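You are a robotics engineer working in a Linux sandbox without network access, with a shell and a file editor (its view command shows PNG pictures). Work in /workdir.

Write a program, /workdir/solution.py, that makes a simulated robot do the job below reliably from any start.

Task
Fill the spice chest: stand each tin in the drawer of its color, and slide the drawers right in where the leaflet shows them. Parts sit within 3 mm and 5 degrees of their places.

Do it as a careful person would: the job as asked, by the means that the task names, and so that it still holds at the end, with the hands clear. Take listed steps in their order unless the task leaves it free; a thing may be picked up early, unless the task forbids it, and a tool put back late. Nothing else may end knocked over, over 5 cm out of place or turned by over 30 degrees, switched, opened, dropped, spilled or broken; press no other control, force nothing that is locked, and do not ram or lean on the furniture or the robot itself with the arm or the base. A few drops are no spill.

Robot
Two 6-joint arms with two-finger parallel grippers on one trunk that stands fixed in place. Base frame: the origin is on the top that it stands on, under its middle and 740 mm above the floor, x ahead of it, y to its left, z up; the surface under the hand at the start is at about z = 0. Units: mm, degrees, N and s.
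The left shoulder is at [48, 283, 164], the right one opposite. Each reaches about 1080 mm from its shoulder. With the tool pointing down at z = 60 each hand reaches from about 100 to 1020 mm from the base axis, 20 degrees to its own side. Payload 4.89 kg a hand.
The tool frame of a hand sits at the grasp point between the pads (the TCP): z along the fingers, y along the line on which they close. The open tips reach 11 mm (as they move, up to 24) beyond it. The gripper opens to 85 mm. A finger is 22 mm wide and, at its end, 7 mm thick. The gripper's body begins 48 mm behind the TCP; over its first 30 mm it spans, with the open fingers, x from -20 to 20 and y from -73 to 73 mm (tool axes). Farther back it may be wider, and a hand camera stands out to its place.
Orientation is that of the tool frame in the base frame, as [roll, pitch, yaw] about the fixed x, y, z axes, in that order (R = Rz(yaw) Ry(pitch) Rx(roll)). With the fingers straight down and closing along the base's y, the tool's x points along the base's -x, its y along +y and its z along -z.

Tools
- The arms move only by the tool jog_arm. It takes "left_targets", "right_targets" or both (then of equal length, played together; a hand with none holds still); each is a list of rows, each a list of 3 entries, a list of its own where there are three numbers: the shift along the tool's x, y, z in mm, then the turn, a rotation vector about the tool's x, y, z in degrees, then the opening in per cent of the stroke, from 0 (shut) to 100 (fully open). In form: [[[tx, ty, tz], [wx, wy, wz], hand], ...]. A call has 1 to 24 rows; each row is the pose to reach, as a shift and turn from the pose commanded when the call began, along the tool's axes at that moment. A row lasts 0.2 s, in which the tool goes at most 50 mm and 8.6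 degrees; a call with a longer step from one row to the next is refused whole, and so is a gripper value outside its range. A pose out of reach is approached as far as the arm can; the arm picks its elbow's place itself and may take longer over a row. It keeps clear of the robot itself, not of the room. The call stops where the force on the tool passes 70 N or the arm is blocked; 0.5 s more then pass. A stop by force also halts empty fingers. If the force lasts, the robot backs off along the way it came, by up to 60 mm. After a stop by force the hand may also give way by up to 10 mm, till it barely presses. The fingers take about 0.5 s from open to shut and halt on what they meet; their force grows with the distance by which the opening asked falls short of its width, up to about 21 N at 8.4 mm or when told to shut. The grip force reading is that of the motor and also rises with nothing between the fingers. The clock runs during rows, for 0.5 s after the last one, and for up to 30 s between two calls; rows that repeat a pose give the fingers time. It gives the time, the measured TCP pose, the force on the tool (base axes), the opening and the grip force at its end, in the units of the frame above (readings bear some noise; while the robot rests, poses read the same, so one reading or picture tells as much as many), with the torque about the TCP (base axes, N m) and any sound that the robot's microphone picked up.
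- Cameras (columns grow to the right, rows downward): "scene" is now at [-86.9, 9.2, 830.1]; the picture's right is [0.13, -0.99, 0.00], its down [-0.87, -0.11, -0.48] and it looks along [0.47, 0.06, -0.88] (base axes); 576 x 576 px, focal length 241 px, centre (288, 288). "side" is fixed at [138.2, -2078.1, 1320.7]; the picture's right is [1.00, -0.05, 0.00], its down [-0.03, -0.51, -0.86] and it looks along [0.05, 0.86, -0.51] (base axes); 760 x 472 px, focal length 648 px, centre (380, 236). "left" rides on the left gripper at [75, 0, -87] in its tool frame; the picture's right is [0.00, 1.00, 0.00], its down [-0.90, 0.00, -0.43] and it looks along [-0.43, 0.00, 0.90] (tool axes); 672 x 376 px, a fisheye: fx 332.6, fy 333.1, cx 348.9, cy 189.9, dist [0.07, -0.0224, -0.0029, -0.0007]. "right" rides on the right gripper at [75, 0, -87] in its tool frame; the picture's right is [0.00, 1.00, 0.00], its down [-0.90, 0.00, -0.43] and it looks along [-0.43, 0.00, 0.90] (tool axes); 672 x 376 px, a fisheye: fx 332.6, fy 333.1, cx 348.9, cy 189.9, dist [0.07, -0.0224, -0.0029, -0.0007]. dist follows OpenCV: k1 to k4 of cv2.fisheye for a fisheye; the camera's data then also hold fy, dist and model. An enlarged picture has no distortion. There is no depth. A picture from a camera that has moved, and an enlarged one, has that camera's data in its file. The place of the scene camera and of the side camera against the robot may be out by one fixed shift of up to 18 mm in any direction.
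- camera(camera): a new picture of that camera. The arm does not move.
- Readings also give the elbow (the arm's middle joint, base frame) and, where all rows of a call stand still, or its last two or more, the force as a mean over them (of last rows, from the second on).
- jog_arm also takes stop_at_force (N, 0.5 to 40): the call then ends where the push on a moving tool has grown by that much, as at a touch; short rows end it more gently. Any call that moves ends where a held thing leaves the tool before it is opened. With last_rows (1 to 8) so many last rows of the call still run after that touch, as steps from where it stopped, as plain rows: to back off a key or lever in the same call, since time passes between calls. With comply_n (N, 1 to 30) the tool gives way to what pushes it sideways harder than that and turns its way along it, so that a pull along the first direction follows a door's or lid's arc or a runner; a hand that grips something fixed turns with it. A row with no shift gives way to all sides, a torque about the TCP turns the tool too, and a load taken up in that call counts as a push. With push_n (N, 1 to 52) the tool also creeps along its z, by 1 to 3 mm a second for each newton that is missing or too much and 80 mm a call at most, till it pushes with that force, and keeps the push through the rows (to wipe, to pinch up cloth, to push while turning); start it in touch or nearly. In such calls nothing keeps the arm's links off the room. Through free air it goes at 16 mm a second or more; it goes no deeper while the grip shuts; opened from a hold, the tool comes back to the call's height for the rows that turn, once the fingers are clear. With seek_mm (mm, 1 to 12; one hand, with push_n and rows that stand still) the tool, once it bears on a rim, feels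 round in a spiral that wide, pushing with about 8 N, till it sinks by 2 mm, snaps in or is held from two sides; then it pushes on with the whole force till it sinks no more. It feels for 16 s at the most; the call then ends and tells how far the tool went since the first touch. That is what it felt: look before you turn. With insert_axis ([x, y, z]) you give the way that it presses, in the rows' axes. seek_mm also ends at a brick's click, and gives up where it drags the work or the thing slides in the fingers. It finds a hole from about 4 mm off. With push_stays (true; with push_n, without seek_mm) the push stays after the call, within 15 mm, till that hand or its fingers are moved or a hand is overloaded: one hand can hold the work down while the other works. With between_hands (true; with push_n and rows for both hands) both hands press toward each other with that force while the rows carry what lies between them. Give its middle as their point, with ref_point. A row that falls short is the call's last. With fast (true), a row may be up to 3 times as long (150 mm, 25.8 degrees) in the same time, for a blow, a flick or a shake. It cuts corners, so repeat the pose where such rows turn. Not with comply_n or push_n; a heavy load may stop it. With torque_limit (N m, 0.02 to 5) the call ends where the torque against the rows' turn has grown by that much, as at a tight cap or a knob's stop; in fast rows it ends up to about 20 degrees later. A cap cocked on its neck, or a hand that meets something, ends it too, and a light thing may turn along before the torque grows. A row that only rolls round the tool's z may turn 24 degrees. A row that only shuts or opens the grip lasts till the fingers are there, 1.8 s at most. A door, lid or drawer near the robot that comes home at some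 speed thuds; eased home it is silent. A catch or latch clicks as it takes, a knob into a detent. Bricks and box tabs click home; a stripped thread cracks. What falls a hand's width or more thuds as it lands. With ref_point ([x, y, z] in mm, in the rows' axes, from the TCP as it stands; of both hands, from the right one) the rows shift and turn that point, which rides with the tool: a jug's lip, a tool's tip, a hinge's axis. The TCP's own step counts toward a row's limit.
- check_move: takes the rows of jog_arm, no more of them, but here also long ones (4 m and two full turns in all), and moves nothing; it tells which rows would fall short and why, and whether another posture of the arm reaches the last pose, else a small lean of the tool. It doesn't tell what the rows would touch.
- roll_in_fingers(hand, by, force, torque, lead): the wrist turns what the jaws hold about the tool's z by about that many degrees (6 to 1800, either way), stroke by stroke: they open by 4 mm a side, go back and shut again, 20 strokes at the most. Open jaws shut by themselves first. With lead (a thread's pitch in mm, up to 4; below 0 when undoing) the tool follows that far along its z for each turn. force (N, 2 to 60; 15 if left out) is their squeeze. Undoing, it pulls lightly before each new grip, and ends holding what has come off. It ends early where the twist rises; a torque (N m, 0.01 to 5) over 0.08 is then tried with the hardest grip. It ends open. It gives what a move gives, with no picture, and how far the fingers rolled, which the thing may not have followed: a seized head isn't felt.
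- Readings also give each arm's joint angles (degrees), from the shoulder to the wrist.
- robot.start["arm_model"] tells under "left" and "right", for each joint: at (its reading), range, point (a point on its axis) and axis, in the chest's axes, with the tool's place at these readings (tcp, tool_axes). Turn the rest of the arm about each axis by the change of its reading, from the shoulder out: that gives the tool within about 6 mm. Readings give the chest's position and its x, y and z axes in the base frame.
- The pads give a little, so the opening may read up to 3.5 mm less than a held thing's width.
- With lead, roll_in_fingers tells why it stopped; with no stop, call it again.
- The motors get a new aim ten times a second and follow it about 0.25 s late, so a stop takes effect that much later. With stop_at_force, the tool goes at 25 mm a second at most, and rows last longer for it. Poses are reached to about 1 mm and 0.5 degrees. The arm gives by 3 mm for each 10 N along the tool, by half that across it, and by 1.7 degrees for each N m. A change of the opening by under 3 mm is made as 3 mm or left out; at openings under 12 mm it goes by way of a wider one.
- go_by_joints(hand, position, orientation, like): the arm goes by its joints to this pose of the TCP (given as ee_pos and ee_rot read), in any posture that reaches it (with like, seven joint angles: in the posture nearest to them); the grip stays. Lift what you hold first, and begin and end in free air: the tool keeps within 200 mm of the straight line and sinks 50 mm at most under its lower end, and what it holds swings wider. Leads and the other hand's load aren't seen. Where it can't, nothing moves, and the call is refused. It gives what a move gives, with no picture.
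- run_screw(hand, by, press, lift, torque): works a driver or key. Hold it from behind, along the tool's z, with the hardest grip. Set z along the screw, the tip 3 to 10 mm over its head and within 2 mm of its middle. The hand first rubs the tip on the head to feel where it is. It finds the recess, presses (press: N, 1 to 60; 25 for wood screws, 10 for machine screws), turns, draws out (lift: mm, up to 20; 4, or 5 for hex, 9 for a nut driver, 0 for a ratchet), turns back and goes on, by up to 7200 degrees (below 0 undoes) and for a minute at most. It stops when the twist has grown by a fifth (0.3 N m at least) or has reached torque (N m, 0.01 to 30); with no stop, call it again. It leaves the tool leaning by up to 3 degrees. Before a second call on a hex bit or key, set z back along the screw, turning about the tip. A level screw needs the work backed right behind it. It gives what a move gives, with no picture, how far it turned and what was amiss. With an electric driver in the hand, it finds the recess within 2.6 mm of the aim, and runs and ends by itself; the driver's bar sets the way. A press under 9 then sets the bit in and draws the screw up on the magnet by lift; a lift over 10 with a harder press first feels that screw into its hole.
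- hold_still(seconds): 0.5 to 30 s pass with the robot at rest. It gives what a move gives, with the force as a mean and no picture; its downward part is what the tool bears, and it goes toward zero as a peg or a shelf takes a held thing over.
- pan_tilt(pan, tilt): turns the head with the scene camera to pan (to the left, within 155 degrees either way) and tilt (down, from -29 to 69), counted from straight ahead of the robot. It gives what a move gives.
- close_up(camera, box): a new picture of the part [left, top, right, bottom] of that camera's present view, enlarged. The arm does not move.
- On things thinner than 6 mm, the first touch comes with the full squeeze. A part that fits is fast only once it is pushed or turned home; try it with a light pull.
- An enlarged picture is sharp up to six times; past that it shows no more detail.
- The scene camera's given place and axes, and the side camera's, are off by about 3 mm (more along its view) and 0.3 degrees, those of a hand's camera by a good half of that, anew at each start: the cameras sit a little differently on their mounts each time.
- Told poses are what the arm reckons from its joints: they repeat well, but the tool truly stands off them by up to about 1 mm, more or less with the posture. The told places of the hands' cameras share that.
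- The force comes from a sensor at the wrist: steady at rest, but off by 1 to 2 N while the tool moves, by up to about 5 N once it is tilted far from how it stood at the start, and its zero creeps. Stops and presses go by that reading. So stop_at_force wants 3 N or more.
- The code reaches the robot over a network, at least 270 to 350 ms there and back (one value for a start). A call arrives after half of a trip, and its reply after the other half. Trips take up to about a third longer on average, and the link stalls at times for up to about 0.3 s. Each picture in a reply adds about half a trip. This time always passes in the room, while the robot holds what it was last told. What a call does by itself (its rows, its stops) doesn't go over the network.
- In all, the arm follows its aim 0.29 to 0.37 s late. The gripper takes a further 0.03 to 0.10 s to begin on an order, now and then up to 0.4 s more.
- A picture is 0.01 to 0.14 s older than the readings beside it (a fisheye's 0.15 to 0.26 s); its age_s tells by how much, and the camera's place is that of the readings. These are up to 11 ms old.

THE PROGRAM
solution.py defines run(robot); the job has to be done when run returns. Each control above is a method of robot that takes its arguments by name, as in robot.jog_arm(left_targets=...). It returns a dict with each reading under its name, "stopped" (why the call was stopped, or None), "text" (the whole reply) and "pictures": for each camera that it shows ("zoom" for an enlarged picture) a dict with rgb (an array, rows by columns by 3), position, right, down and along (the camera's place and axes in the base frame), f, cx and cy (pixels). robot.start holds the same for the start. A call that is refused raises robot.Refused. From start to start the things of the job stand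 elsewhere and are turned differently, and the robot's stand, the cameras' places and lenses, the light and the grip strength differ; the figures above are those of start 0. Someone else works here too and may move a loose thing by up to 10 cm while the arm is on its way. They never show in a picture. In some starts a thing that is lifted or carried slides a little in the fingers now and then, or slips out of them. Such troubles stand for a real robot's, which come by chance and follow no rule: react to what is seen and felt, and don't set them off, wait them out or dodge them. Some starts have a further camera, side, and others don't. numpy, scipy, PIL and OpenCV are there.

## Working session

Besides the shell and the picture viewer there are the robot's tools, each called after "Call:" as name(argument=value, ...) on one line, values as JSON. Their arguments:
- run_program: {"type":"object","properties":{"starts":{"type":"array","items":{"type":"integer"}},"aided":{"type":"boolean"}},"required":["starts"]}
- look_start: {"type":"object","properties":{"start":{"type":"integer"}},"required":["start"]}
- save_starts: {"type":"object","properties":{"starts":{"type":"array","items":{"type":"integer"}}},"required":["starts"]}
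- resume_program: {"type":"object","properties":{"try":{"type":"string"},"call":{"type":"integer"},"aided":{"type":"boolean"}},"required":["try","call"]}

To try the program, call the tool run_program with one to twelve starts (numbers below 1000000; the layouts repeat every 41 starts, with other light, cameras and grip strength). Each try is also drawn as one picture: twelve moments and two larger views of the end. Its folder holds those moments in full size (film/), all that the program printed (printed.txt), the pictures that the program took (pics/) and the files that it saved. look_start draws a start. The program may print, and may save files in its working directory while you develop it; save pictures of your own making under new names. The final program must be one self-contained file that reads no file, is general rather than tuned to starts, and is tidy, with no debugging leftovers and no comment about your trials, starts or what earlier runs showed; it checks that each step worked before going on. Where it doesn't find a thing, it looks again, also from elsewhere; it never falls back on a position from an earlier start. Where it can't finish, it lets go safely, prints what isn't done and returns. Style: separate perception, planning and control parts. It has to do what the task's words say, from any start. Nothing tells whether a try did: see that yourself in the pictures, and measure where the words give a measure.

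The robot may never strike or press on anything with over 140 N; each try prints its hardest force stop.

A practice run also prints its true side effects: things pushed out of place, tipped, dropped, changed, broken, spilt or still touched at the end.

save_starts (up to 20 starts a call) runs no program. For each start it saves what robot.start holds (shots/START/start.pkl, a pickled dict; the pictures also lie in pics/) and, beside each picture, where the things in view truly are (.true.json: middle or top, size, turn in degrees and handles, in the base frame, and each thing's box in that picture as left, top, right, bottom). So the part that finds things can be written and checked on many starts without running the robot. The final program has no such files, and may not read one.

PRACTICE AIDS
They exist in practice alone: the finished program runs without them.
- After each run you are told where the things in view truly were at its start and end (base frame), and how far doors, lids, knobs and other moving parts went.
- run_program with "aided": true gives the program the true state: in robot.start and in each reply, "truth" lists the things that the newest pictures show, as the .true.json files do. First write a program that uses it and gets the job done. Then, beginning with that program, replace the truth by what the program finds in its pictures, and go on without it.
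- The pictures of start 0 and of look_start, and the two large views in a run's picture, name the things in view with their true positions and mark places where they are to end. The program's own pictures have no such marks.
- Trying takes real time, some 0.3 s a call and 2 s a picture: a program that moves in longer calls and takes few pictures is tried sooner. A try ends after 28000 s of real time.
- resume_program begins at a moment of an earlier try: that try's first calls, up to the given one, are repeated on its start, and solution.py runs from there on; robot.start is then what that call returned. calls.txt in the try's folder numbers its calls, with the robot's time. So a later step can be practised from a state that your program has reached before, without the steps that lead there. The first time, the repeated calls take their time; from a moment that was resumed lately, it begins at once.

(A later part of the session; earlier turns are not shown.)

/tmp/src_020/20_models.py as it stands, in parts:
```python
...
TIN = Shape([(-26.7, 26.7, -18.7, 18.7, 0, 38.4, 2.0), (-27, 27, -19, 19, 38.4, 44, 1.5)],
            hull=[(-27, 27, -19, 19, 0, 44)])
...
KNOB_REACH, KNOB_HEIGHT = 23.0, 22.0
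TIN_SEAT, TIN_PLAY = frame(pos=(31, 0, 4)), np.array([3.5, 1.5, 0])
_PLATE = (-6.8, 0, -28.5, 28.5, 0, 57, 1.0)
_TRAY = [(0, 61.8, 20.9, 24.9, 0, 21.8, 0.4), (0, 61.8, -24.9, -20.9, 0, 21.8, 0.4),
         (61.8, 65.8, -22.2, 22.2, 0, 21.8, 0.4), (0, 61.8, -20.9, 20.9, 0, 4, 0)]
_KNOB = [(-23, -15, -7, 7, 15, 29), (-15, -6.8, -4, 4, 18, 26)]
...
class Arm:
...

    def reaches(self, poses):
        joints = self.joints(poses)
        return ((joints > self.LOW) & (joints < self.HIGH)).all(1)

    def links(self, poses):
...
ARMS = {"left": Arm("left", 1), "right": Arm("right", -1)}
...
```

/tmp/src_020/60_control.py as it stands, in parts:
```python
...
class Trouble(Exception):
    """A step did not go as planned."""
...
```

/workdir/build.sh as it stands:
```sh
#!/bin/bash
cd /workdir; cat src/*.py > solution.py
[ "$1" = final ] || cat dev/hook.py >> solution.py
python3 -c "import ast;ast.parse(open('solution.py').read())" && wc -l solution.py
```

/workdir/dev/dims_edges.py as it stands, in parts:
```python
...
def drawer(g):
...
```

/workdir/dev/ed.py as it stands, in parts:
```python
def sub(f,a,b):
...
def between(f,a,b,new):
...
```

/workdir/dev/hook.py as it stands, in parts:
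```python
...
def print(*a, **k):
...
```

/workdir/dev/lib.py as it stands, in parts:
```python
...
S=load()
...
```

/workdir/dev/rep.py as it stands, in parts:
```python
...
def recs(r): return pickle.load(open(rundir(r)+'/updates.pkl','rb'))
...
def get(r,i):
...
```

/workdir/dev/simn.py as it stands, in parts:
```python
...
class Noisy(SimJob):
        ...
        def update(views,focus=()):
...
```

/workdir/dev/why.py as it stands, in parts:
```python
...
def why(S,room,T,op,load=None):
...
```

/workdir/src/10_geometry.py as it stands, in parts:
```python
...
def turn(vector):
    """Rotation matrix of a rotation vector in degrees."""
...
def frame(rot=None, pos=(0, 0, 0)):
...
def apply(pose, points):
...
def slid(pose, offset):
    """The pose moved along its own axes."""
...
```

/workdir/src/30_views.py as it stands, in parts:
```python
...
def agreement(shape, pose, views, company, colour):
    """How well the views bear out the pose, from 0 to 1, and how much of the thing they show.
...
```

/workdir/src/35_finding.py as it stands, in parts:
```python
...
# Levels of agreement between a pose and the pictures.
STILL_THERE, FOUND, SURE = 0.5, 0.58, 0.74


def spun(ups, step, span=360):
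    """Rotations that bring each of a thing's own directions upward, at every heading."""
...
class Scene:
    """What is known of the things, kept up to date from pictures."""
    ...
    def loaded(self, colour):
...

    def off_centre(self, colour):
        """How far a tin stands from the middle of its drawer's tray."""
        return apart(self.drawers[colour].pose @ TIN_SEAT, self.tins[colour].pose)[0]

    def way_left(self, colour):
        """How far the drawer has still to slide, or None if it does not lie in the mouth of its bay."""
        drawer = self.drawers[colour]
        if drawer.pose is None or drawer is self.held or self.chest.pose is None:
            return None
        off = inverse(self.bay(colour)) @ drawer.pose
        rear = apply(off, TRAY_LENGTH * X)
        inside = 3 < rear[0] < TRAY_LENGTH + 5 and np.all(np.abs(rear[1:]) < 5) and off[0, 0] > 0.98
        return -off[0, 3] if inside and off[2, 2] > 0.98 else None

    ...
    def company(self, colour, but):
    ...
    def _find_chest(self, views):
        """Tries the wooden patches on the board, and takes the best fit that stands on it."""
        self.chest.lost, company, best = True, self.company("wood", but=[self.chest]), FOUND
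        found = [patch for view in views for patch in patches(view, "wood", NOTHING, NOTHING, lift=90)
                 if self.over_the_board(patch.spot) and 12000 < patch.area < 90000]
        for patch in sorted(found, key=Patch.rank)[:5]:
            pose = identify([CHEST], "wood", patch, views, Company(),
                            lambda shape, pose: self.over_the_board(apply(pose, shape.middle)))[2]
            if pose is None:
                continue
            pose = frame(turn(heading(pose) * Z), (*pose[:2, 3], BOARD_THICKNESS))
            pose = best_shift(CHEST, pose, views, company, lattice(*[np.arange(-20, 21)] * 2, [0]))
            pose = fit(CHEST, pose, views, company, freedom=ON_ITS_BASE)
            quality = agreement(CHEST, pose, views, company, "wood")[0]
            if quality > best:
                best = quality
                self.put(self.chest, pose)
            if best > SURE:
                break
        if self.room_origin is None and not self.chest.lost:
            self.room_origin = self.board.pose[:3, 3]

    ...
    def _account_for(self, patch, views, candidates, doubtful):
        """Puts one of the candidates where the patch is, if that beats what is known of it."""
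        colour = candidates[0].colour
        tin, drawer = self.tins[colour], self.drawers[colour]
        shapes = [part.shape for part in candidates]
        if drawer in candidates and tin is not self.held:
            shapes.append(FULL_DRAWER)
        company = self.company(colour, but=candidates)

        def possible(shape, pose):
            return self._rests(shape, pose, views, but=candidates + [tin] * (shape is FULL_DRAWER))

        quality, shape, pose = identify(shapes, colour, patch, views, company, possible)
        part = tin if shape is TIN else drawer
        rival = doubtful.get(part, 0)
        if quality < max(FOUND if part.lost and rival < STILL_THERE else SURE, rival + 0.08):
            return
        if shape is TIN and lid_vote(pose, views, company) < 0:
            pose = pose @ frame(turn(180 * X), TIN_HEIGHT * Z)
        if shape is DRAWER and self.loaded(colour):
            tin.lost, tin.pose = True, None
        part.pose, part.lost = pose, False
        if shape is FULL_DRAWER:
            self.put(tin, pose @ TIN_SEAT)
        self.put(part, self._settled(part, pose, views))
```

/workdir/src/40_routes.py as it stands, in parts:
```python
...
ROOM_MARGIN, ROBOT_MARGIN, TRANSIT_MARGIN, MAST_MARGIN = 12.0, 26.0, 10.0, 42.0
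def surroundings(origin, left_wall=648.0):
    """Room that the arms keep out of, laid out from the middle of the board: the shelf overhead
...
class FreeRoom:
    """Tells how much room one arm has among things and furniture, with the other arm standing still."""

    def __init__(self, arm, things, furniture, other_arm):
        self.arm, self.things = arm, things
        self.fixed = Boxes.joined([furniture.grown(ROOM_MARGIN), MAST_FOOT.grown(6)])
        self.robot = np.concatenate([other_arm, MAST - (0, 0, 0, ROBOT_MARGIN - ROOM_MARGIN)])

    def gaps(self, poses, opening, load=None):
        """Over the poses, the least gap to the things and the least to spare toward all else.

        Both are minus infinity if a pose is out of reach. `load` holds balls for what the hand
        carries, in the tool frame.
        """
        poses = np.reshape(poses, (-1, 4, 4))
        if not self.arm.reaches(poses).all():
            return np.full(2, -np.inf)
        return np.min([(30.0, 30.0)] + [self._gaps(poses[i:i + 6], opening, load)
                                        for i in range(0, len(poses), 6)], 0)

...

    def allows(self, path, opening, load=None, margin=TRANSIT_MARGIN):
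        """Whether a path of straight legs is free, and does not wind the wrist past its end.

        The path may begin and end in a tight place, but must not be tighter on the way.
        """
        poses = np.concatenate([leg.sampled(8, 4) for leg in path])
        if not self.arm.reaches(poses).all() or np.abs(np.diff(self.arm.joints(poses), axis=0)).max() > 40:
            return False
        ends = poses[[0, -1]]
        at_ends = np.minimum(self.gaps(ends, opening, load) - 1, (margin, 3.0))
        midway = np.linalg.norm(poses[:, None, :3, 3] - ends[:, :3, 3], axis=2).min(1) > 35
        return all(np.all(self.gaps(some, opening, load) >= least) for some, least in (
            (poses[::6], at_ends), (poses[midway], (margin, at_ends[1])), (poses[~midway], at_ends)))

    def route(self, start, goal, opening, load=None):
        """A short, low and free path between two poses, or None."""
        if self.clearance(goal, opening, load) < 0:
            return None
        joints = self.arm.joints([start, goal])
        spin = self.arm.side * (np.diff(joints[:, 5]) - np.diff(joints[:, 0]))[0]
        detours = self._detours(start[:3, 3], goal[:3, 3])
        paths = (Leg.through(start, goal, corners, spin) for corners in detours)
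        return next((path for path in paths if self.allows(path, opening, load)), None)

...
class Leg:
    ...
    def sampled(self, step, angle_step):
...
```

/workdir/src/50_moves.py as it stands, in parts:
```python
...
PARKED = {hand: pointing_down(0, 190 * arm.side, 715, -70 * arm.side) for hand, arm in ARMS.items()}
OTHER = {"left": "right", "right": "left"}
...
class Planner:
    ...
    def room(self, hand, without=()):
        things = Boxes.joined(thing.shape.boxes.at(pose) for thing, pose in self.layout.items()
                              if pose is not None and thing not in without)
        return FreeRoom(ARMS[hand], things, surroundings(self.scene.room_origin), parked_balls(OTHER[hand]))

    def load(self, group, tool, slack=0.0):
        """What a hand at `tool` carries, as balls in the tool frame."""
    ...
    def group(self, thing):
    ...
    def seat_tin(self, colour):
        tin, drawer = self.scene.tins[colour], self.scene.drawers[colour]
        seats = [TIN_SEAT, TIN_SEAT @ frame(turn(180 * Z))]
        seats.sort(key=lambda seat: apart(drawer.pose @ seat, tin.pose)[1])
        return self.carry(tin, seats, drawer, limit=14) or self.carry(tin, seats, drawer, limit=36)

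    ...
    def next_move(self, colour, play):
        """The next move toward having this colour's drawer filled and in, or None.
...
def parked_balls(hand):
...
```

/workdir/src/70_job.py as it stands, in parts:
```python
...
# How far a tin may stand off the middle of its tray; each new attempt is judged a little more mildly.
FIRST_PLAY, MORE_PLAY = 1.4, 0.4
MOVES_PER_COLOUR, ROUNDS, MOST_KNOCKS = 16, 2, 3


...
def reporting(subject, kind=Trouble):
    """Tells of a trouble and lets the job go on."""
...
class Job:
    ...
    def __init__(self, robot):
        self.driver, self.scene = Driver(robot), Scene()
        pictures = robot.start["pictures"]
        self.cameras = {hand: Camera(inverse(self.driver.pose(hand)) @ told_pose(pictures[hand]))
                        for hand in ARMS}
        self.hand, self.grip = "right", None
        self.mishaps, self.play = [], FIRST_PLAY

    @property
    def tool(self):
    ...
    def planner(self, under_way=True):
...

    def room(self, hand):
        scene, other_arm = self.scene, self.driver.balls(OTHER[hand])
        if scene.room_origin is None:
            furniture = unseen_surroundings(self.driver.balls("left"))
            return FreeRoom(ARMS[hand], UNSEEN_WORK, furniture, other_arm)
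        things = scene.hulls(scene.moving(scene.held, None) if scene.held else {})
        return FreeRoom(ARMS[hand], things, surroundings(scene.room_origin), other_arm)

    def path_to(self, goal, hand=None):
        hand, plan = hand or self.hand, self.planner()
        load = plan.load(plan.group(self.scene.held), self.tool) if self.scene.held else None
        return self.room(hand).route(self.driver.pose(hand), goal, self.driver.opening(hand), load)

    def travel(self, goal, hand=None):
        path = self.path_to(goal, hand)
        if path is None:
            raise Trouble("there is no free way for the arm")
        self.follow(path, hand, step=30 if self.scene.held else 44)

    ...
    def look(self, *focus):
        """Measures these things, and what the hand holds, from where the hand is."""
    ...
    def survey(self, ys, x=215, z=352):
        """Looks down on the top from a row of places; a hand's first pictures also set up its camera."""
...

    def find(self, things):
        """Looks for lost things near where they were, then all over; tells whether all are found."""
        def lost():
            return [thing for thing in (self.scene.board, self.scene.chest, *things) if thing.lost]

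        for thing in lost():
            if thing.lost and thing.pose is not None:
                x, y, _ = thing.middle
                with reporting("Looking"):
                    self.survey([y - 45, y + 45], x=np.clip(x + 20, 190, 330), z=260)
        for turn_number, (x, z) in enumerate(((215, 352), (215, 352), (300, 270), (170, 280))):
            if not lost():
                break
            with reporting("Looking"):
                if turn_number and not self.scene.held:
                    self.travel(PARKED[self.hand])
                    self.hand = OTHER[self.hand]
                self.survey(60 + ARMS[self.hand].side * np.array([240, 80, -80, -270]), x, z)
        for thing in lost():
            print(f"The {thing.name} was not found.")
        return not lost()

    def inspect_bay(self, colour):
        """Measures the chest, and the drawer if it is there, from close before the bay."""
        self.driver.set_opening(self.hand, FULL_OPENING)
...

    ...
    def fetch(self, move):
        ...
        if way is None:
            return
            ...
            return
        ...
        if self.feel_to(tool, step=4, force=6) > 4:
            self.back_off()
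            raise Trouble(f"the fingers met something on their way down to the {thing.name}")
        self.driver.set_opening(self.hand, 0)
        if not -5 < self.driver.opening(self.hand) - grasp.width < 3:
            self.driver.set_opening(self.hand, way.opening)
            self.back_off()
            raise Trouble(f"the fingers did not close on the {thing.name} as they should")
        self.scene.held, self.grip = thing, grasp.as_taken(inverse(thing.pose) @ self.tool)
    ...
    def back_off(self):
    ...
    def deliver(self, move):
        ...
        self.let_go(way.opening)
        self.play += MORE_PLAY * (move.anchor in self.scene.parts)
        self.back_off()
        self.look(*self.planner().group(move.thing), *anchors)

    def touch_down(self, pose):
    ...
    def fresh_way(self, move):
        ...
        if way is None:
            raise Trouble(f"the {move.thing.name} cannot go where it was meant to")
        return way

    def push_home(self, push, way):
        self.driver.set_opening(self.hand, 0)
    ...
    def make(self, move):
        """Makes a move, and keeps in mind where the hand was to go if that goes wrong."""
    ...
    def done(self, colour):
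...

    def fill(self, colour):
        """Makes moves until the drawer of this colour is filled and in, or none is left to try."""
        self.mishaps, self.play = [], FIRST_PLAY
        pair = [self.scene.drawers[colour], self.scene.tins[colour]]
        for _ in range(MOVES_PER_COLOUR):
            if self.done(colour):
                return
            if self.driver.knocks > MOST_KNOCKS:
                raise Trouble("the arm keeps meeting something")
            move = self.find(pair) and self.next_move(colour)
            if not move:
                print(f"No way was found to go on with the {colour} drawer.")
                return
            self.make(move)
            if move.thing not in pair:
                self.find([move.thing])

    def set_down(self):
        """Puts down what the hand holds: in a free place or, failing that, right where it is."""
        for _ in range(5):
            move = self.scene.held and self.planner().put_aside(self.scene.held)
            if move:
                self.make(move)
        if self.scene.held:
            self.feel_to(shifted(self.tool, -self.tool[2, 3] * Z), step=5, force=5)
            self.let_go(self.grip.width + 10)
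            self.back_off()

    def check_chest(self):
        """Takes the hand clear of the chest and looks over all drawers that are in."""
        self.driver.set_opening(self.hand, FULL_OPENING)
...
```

```bash
cd /workdir && cat > /tmp/w.py <<'E'
import sys; sys.path.insert(0,'/workdir/dev')
from rep import *
V,sc,f,rec=get('022_start6004',51)
old=S.identify
def idf(shapes,colour,patch,views,company,possible):
    r=old(shapes,colour,patch,views,company,possible)
    print(colour,patch.spot,round(patch.area),r[0],None if r[2] is None else (S.apply(r[2],r[1].middle),S.agreement(r[1],r[2],views,company,colour)))
    return r
S.identify=idf
sc.update(V,f); t=sc.tins['cream']; print(t.middle,S.agreement(S.TIN,t.pose,V,sc.company('cream',[t]),'cream'))
# all jumps in the logs
for d in sorted(glob.glob('/workdir/runs/0[12][0-9]_*')):
    if not os.path.exists(d+'/updates.pkl') or d.split('/')[-1]<'014' or d.endswith('017_start28'): continue
    for i,rec in enumerate(pickle.load(open(d+'/updates.pkl','rb'))):
        for n,(p,l) in rec['after'].items():
            b=rec['before'][n]; x=rec['truth'].get(n)
            if p is None or l or n in('board','chest'): continue
            m=S.apply(p,(S.TIN if 'tin' in n else S.DRAWER).middle)
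            jump=b[0] is None or b[1] or np.linalg.norm(b[0][:3,3]-p[:3,3])>12
            if jump and (x is None or np.linalg.norm(m-x['centre'])>15): print(d.split('/')[-1],i,n,m,x and x['centre'],'was lost' if b[1] else '')
E
python3 /tmp/w.py
```

```text
cream [ 388.12 -177.97   38.58] 2233 0.713783948100514 (array([ 386.07, -180.97,   38.57]), (np.float64(0.713783948100514), np.float64(1.156186612576065)))
cream [ 476.14 -229.7    38.57] 1123 0.7789921668614466 (array([ 505.01, -275.23,   50.05]), (np.float64(0.7789921668614466), np.float64(0.6237322515212982)))
[ 505.01 -275.23   50.05] (np.float64(0.7789921668614466), np.float64(0.6237322515212982))
014_start15 39 cream drawer [512.54 -98.74  51.6 ] [131.0, 220.0, 29.0] 
017_start26 24 cream tin [254.57  88.52  35.98] [416.0, -70.0, 36.0] 
017_start27 40 cream drawer [ 506.35 -157.65   54.44] [253.0, 219.0, 43.0] 
020_start39 25 cream tin [ 515.75 -127.16   45.94] [389.0, -80.0, 36.0] 
022_start6004 51 cream tin [ 505.01 -275.23   50.05] [389.0, -180.0, 36.0] 
022_start6011 0 cream tin [245.15 195.95  22.71] [389.0, -80.0, 36.0] was lost
```

```bash
cd /workdir && cat > dev/jumps.py <<'E'
"replays the updates in which a part was (re)located; prints the evidence"
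import sys; sys.path.insert(0,'/workdir/dev')
from rep import *
old=S.Scene._account_for; oid=S.identify; last={}
def idf(shapes,colour,patch,views,company,possible):
    r=oid(shapes,colour,patch,views,company,possible)
    last['q']=(0,0) if r[2] is None else S.agreement(r[1],r[2],views,company,colour); return r
S.identify=idf
def acc(self,patch,views,cands,doubtful):
    b={p:(p.pose,p.lost) for p in cands}; old(self,patch,views,cands,doubtful)
    for p in cands:
        if p.pose is not b[p][0] and p.pose is not None:
            x=rec['truth'].get(p.name); ok=x is not None and np.linalg.norm(p.middle-x['centre'])<15
            dist=-1 if b[p][0] is None else np.linalg.norm(p.middle-S.apply(b[p][0],p.shape.middle))
            if i>0 or not ok: print(d.split('/')[-1][:14],i,p.name,'ok' if ok else 'FALSE',f"q{last['q'][0]:.2f} s{last['q'][1]:.2f} d{dist:.0f} rival {doubtful.get(p,-1):.2f}",'lost' if b[p][1] and p not in doubtful else '',flush=True)
            else: first.append(last['q'])
S.Scene._account_for=acc; first=[]
for r in sys.argv[1:]:
  for d in sorted(glob.glob(f'/workdir/runs/{r}*')):
    if d.endswith('017_start28'): continue
    for i,rec in enumerate(recs(d)):
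        if (i>0 or d.endswith('6011')) and any(p is not None and not l and (rec['before'][n][0] is None or rec['before'][n][1] or np.linalg.norm(rec['before'][n][0][:3,3]-p[:3,3])>14) and n!=rec['held'] and 'r'+n!='rchest' for n,(p,l) in rec['after'].items()):
            V,sc,f,rec=get(d,i); sc.update(V,f)
E
(timeout 570 python3 dev/jumps.py 014 020 > /tmp/s1.txt 2>&1) & (timeout 570 python3 dev/jumps.py 017 022 > /tmp/s2.txt 2>&1); wait; cat /tmp/s1.txt /tmp/s2.txt | wc -l;  cat /tmp/s1.txt /tmp/s2.txt | grep -v " lost$" ; echo; cat /tmp/s1.txt /tmp/s2.txt | grep " lost$" | awk '{print $5,$6,$7}' | sort | tr '\n' ';'
```

```text
54
014_start10 1 cream drawer ok q0.85 s1.05 d66 rival 0.23 
014_start15 39 cream drawer FALSE q0.75 s0.77 d497 rival -1.00 
014_start15 46 cream drawer ok q0.90 s0.93 d498 rival -1.00 
014_start5 11 green drawer ok q0.90 s0.99 d78 rival -1.00 
020_start20 1 red drawer ok q0.92 s1.04 d66 rival 0.37 
020_start30 6 green drawer ok q0.90 s1.10 d67 rival -1.00 
020_start34 6 red tin ok q0.94 s1.38 d87 rival 0.17 
020_start39 8 green drawer ok q0.95 s0.70 d50 rival 0.32 
020_start39 25 cream tin FALSE q0.87 s0.61 d135 rival 0.68 
020_start39 45 cream tin ok q0.72 s1.41 d135 rival 0.41 
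020_start40 1 cream drawer ok q0.81 s1.05 d59 rival 0.33 
017_start26 24 cream tin FALSE q0.84 s0.65 d226 rival -1.00 
017_start26 27 cream drawer ok q0.82 s1.09 d98 rival 0.25 
017_start27 40 cream tin FALSE q0.82 s0.69 d120 rival -1.00 
017_start27 40 cream drawer FALSE q0.82 s0.69 d455 rival -1.00 
017_start27 40 cream tin ok q0.85 s1.40 d117 rival -1.00 
022_start6000 2 red tin ok q0.83 s0.65 d99 rival 0.16 
022_start6004 51 cream tin FALSE q0.78 s0.62 d151 rival 0.66 
022_start6011 12 cream tin ok q0.77 s1.38 d312 rival -1.00 
022_start6011 17 blue tin ok q0.98 s0.94 d69 rival -1.00 

FALSE q0.69 s0.73;ok q0.76 s1.38;ok q0.78 s1.12;ok q0.78 s1.12;ok q0.79 s1.16;ok q0.80 s1.02;ok q0.80 s1.02;ok q0.81 s1.15;ok q0.81 s1.15;ok q0.82 s1.16;ok q0.82 s1.16;ok q0.82 s1.20;ok q0.82 s1.20;ok q0.82 s1.55;ok q0.82 s1.64;ok q0.83 s0.99;ok q0.84 s1.06;ok q0.84 s1.31;ok q0.84 s1.60;ok q0.85 s1.46;ok q0.86 s1.41;ok q0.87 s1.07;ok q0.87 s1.19;ok q0.88 s0.97;ok q0.88 s1.19;ok q0.88 s1.43;ok q0.89 s0.77;ok q0.89 s0.97;ok q0.90 s0.97;ok q0.90 s0.97;ok q0.90 s1.25;ok q0.92 s0.96;ok q0.92 s1.01;ok q0.93 s0.98;
```

```bash
cd /workdir && python3 - <<'E'
import sys; sys.path.insert(0,'dev')
from ed import *
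# perception
sub('35_finding.py','''STILL_THERE, FOUND, SURE = 0.5, 0.58, 0.74
''','''STILL_THERE, FOUND, SURE = 0.5, 0.58, 0.74
# The share of its outline from which on a thing counts as seen whole.
WHOLE = 0.85
''')
sub('35_finding.py','''        """Puts one of the candidates where the patch is, if that beats what is known of it."""
''','''        """Puts one of the candidates where the patch is, if that beats what is known of it.

        A fit that is partly hidden counts only for a part that is missing.
        """
''')
sub('35_finding.py','''        part = tin if shape is TIN else drawer
        rival = doubtful.get(part, 0)
        if quality < max(FOUND if part.lost and rival < STILL_THERE else SURE, rival + 0.08):
            return
''','''        if pose is None:
            return
        part = tin if shape is TIN else drawer
        rival = doubtful.get(part, 0)
        missing = part.lost and rival < STILL_THERE
        whole = agreement(shape, pose, views, company, colour)[1] > WHOLE
        if not (missing or whole) or quality < max(FOUND if missing and whole else SURE, rival + 0.08):
            return
''')
# centring
sub('20_models.py','''TIN_SEAT, TIN_PLAY = frame(pos=(31, 0, 4)), np.array([3.5, 1.5, 0])
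''','''TIN_SEAT, TIN_PLAY = frame(pos=(31, 0, 4)), np.array([3.5, 1.5, 0])
# A tin is stood a little deep in its tray, to allow for lagging while the drawer is pushed.
TIN_AIM = slid(TIN_SEAT, 0.5 * X)
''')
between('35_finding.py','    def off_centre(self, colour):','    def way_left','''    def miss(self, colour):
        """The step from where a tin should stand in its tray to where it does."""
        return (self.tins[colour].pose - self.drawers[colour].pose @ TIN_AIM)[:3, 3]

    def off_centre(self, colour):
        return np.linalg.norm(self.miss(colour))

''')
sub('50_moves.py','seats = [TIN_SEAT, TIN_SEAT @ frame(turn(180 * Z))]','seats = [TIN_AIM, TIN_AIM @ frame(turn(180 * Z))]')
sub('70_job.py','''FIRST_PLAY, MORE_PLAY = 1.4, 0.4
MOVES_PER_COLOUR, ROUNDS, MOST_KNOCKS = 16, 2, 3
''','''FIRST_PLAY, MORE_PLAY = 1.5, 0.3
MOVES_PER_COLOUR, ROUNDS, MOST_KNOCKS, MOST_DEAD_ENDS = 18, 2, 3, 2
# Rows of places above the top, as (x, z), from which it is searched.
SEARCH_ROWS = ((215, 352), (215, 352), (300, 270), (170, 280))
''')
sub('70_job.py','''        self.mishaps, self.play = [], FIRST_PLAY

    @property''','''        self.begin_afresh()

    def begin_afresh(self):
        """Forgets the attempts so far. `correction` shifts the hand, in its own axes, as it seats a tin."""
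        self.mishaps, self.play, self.correction = [], FIRST_PLAY, np.zeros(3)

    @property''')
sub('70_job.py','''        self.play += MORE_PLAY * (move.anchor in self.scene.parts)
        self.back_off()
        self.look(*self.planner().group(move.thing), *anchors)
''','''        self.back_off()
        self.look(*self.planner().group(move.thing), *anchors)
        if move.anchor in self.scene.parts and self.scene.loaded(move.thing.colour):
            miss = self.scene.miss(move.thing.colour) @ self.tool[:3, :3]
            self.correction = np.clip(self.correction - 0.7 * miss, -CORRECTION_LIMIT, CORRECTION_LIMIT)
            self.play += MORE_PLAY
''')
sub('70_job.py','''MOVES_PER_COLOUR, ROUNDS,''','''CORRECTION_LIMIT = np.array([1.5, 0.9, 0])
MOVES_PER_COLOUR, ROUNDS,''')
sub('70_job.py','''            raise Trouble(f"the {move.thing.name} cannot go where it was meant to")
''','''            raise Trouble(f"the {move.thing.name} cannot go where it was meant to")
        if move.anchor in self.scene.parts:
            way.poses = [slid(pose, self.correction) for pose in way.poses]
''')
# dead ends
between('70_job.py','    def find(self, things):','    def inspect_bay','''    def look_near(self, thing):
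        x, y, _ = thing.middle
        with reporting("Looking"):
            self.survey([y - 45, y + 45], x=np.clip(x + 20, 190, 330), z=260)

    def look_all_over(self, x, z, change_hands):
        with reporting("Looking"):
            if change_hands and not self.scene.held:
                self.travel(PARKED[self.hand])
                self.hand = OTHER[self.hand]
            self.survey(60 + ARMS[self.hand].side * np.array([240, 80, -80, -270]), x, z)

    def find(self, things):
        """Looks for lost things near where they were, then all over; tells whether all are found."""
        def lost():
            return [thing for thing in (self.scene.board, self.scene.chest, *things) if thing.lost]

        for thing in lost():
            if thing.lost and thing.pose is not None:
                self.look_near(thing)
        for number, (x, z) in enumerate(SEARCH_ROWS):
            if lost():
                self.look_all_over(x, z, change_hands=number > 0)
        for thing in lost():
            print(f"The {thing.name} was not found.")
        return not lost()

''')
between('70_job.py','    def fill(self, colour):','    def set_down','''    def fill(self, colour):
        """Makes moves until the drawer of this colour is filled and in, or none is left to try."""
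        self.begin_afresh()
        pair, dead_ends = [self.scene.drawers[colour], self.scene.tins[colour]], 0
        for _ in range(MOVES_PER_COLOUR):
            if self.driver.knocks > MOST_KNOCKS:
                raise Trouble("the arm keeps meeting something")
            if self.done(colour) or not self.find(pair):
                return
            move = self.next_move(colour)
            if move:
                self.make(move)
                if move.thing not in pair:
                    self.find([move.thing])
                continue
            print(f"No way was found to go on with the {colour} drawer.")
            dead_ends += 1
            if dead_ends > MOST_DEAD_ENDS:
                return
            self.take_stock(pair, change_hands=dead_ends > 1)

    def take_stock(self, things, change_hands):
        """Frees the hand and looks anew, at these things and all round, in case any was misjudged."""
        self.set_down()
        self.look_all_over(*SEARCH_ROWS[0], change_hands)
        for thing in things:
            if thing.pose is not None:
                self.look_near(thing)

''')
# slack in reach and routes
sub('20_models.py','''    def reaches(self, poses):
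        joints = self.joints(poses)
        return ((joints > self.LOW) & (joints < self.HIGH)).all(1)
''','''    def reaches(self, poses, spare):
        """Which poses leave each joint `spare` degrees, and a stretched elbow four times as many."""
        joints, low = self.joints(poses), self.LOW + spare * np.array([1, 1, 4, 1, 1, 1])
        return ((joints > low) & (joints < self.HIGH - spare)).all(1)
''')
sub('40_routes.py','''    """Tells how much room one arm has among things and furniture, with the other arm standing still."""

    def __init__(self, arm, things, furniture, other_arm):
        self.arm, self.things = arm, things
''','''    """Tells how much room one arm has among things and furniture, with the other arm standing still.

    `spare` is kept from the ends of the joints' ranges; below 0 it eases the gaps of paths too.
    """

    def __init__(self, arm, things, furniture, other_arm, spare=0.0):
        self.arm, self.things, self.spare = arm, things, spare
''')
sub('40_routes.py','''        if not self.arm.reaches(poses).all():
            return np.full''','''        if not self.arm.reaches(poses, self.spare).all():
            return np.full''')
between('40_routes.py','    def allows(self','    def route','''    def allows(self, path, opening, load=None):
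        """Whether a path of straight legs is free, and does not wind the wrist past its end.

        The path may begin and end in a tight place, but must not be tighter on the way.
        """
        poses = np.concatenate([leg.sampled(8, 4) for leg in path])
        if (not self.arm.reaches(poses, self.spare).all()
                or np.abs(np.diff(self.arm.joints(poses), axis=0)).max() > 40):
            return False
        ends, wanted = poses[[0, -1]], np.array([TRANSIT_MARGIN, 3.0]) + min(self.spare, 0)
        at_ends = np.minimum(self.gaps(ends, opening, load) - 1, wanted)
        midway = np.linalg.norm(poses[:, None, :3, 3] - ends[:, :3, 3], axis=2).min(1) > 35
        return all(np.all(self.gaps(some, opening, load) >= least) for some, least in (
            (poses[::6], at_ends), (poses[midway], (wanted[0], at_ends[1])), (poses[~midway], at_ends)))

''')
sub('50_moves.py','''        return FreeRoom(ARMS[hand], things, surroundings(self.scene.room_origin), parked_balls(OTHER[hand]))
''','''        return FreeRoom(ARMS[hand], things, surroundings(self.scene.room_origin),
                        parked_balls(OTHER[hand]), spare=self.margin)
''')
sub('70_job.py','    def room(self, hand):','    def room(self, hand, spare):')
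sub('70_job.py','UNSEEN_WORK, furniture, other_arm)','UNSEEN_WORK, furniture, other_arm, spare)')
sub('70_job.py','surroundings(scene.room_origin), other_arm)','surroundings(scene.room_origin), other_arm, spare)')
sub('70_job.py','def path_to(self, goal, hand=None):','def path_to(self, goal, hand=None, spare=0.0):')
sub('70_job.py','self.room(hand).route(','self.room(hand, spare).route(')
sub('70_job.py','''        path = self.path_to(goal, hand)
        if path is None:''','''        path = self.path_to(goal, hand) or self.path_to(goal, hand, spare=-2.0)
        if path is None:''')
E
grep -n "reaches(\|allows(" src/*.py dev/{why,sim,simr,leave,leave2}.py | cut -c1-140; ./build.sh
(timeout 570 python3 dev/simn.py 1 $(seq 0 40) > /tmp/s1.txt 2>&1) & (timeout 570 python3 dev/simn.py 2 $(seq 0 40) > /tmp/s2.txt 2>&1); wait; cat /tmp/s1.txt /tmp/s2.txt | wc -l; cat /tmp/s1.txt /tmp/s2.txt | awk 'NF>6' | cut -c1-220
```

```text
src/20_models.py:196:    def reaches(self, poses, spare):
src/40_routes.py:47:        if not self.arm.reaches(poses, self.spare).all():
src/40_routes.py:89:    def allows(self, path, opening, load=None):
src/40_routes.py:95:        if (not self.arm.reaches(poses, self.spare).all()
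src/40_routes.py:112:        return next((path for path in paths if self.allows(path, opening, load)), None)
src/70_job.py:127:            path = next((path for path in paths if alone.allows(path, FULL_OPENING)), None)
dev/why.py:3:    if not room.arm.reaches(T)[0]: return 'reach '+str(room.arm.joints(T)[0].round())
2350 solution.py
82
0 1 OK 8 s 270 Green tin: the green tin cannot go where it was meant to.
12 1 OK 8 s 266 Green tin: the green tin cannot go where it was meant to.
```

```bash
cd /workdir && python3 - <<'E'
import sys; sys.path.insert(0,'dev')
from ed import *
sub('70_job.py','''            if self.driver.knocks > MOST_KNOCKS:
                raise Trouble("the arm keeps meeting something")
            if self.done(colour) or not self.find(pair):
                return
''','''            if self.done(colour):
                return
            if self.driver.knocks > MOST_KNOCKS:
                raise Trouble("the arm keeps meeting something")
            if not self.find(pair):
                return
''')
sub('/workdir/dev/why.py','reaches(T)','reaches(T,room.spare)')
E
./build.sh; (timeout 500 python3 dev/jumps.py 014 020 > /tmp/s1.txt 2>&1) & (timeout 500 python3 dev/jumps.py 017 022 > /tmp/s2.txt 2>&1); wait; cat /tmp/s1.txt /tmp/s2.txt | wc -l;  cat /tmp/s1.txt /tmp/s2.txt | grep -v " ok "; sed -n 1,12p dev/first.py | cut -c1-160; tail -15 dev/simr.py | cut -c1-160
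```

```text
2352 solution.py
46
"first survey of recorded runs, replayed"
import sys; sys.path.insert(0,'/workdir/dev')
from rep import *
for d in sys.argv[1:]:
    d='/workdir/'+d; t0=time.time(); V,sc,f,rec=get(d,0); sc.update(V); recs.cache_clear()
    q=S.agreement(S.CHEST,sc.chest.pose,V,sc.company('wood',[sc.chest]),'wood')[0] if not sc.chest.lost else -1
    qb=S.agreement(S.BOARD,sc.board.pose,V,S.Company(),'board')[0]
    E=[(np.linalg.norm(err(t,rec)[:3]),t.name) for t in sc.parts if not t.lost and err(t,rec) is not None]
    print(d[14:],f"{time.time()-t0:.0f}s board q{qb:.2f}",(sc.board.middle-sc.chest.middle)[:2].round(),f"chest q{q:.2f}",err(sc.chest,rec)[[0,1,3]].round(1),'w
        for th in sc.things:
            if th.pose is None: th.pose=T['board' if th is sc.board else 'chest' if th is sc.chest else th.name.split()[1],th.colour]
            th.lost=False
        sc.room_origin=T['board','board'][:3,3]*(1,1,0)
    sc.update=update; j.leave_the_start(); j.find(sc.parts); j.fill(col); return j
if __name__=='__main__':
    S.MOVES_PER_COLOUR=10; S.OVERSHOOT=0; mode=sys.argv[1]; bad=0
    for seed in map(int,sys.argv[2:]):
        msgs=[]; S.print=lambda *a: msgs.append(a[0])
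        n,col,kind,T,txt=case(seed,mode); t0=time.time()
        try: j=play(n,col,T); ok=j.done(col); log=j.log
        except S.Trouble as e: ok=False; log=[str(e)]
        bad+=not ok
        if not ok or len(log)>5 or msgs or time.time()-t0>25: print(seed,'L',n,'OK' if ok else 'FAIL',round(time.time()-t0),'s',txt,' '.join(log)[:150],list(dic
    print(mode,'bad',bad,'of',len(sys.argv)-2)
```

```bash
cd /workdir && (timeout 570 python3 dev/first.py runs/022_* runs/020_* runs/017_* > /tmp/s1.txt 2>&1) & (cd /workdir; timeout 280 python3 dev/simr.py move $(seq 0 59) > /tmp/s2.txt 2>&1; timeout 290 python3 dev/simr.py drop $(seq 0 49) >> /tmp/s2.txt 2>&1); wait; wc -l < /tmp/s1.txt; cut -c1-150 /tmp/s1.txt | grep -v "lost \[\]" | head; tail -3 /tmp/s1.txt | cut -c1-150; grep -E "FAIL|bad|Error" /tmp/s2.txt | cut -c1-200
```

```text
30
022_start6000 15s board q0.85 [-61.   1.] chest q0.79 [ 0.1 -0.2 -0.1] worst 1.2 blue drawer []
022_start6004 7s board q0.81 [-60.  -0.] chest q0.79 [0.4 0.  0.1] worst 1.5 blue drawer []
022_start6006 11s board q0.89 [-60.   1.] chest q0.83 [ 1.9  0.8 -0.2] worst 2.9 red tin []
022_start6007 7s board q0.82 [-61.   0.] chest q0.85 [-0.2 -0.5 -0.1] worst 1.2 red drawer []
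022_start6010 6s board q0.89 [-60.  -0.] chest q0.82 [ 0.  -0.4  0. ] worst 1.5 green drawer []
022_start6011 12s board q0.86 [-60.   1.] chest q0.81 [ 0.9  0.4 -0.3] worst 1.8 green drawer []
020_start20 6s board q0.89 [-60.  -0.] chest q0.81 [ 0.7  0.4 -0. ] worst 1.5 red drawer []
020_start28 8s board q0.82 [-61.  -0.] chest q0.85 [ 0.7 -0.3 -0.1] worst 1.1 green tin []
020_start30 10s board q0.85 [-60.   0.] chest q0.84 [ 0.2  0.  -0.2] worst 0.8 yellow drawer []
020_start32 8s board q0.79 [-60.  -0.] chest q0.79 [ 0.7 -1.4 -0.1] worst 1.6 cream drawer []
017_start28 7s board q0.83 [-61.  -0.] chest q0.85 [ 0.7 -0.3 -0. ] worst 1.0 blue drawer []
017_start29 13s board q0.82 [-61.   0.] chest q0.81 [-0.1  0.2 -0.1] worst 1.2 yellow drawer []
017_start8 8s board q0.84 [-61.   0.] chest q0.83 [-0.8  0.4 -0.1] worst 1.5 blue tin []
move bad 0 of 60
drop bad 0 of 50
```

```bash
cd /workdir && grep -v "\[\]$" /tmp/s1.txt | cut -c1-150; awk '{for(i=1;i<=NF;i++) if($i=="worst") print $(i+1)}' /tmp/s1.txt | sort -n | tail -2; ./build.sh
```

```text
3.5
4.0
2352 solution.py
```

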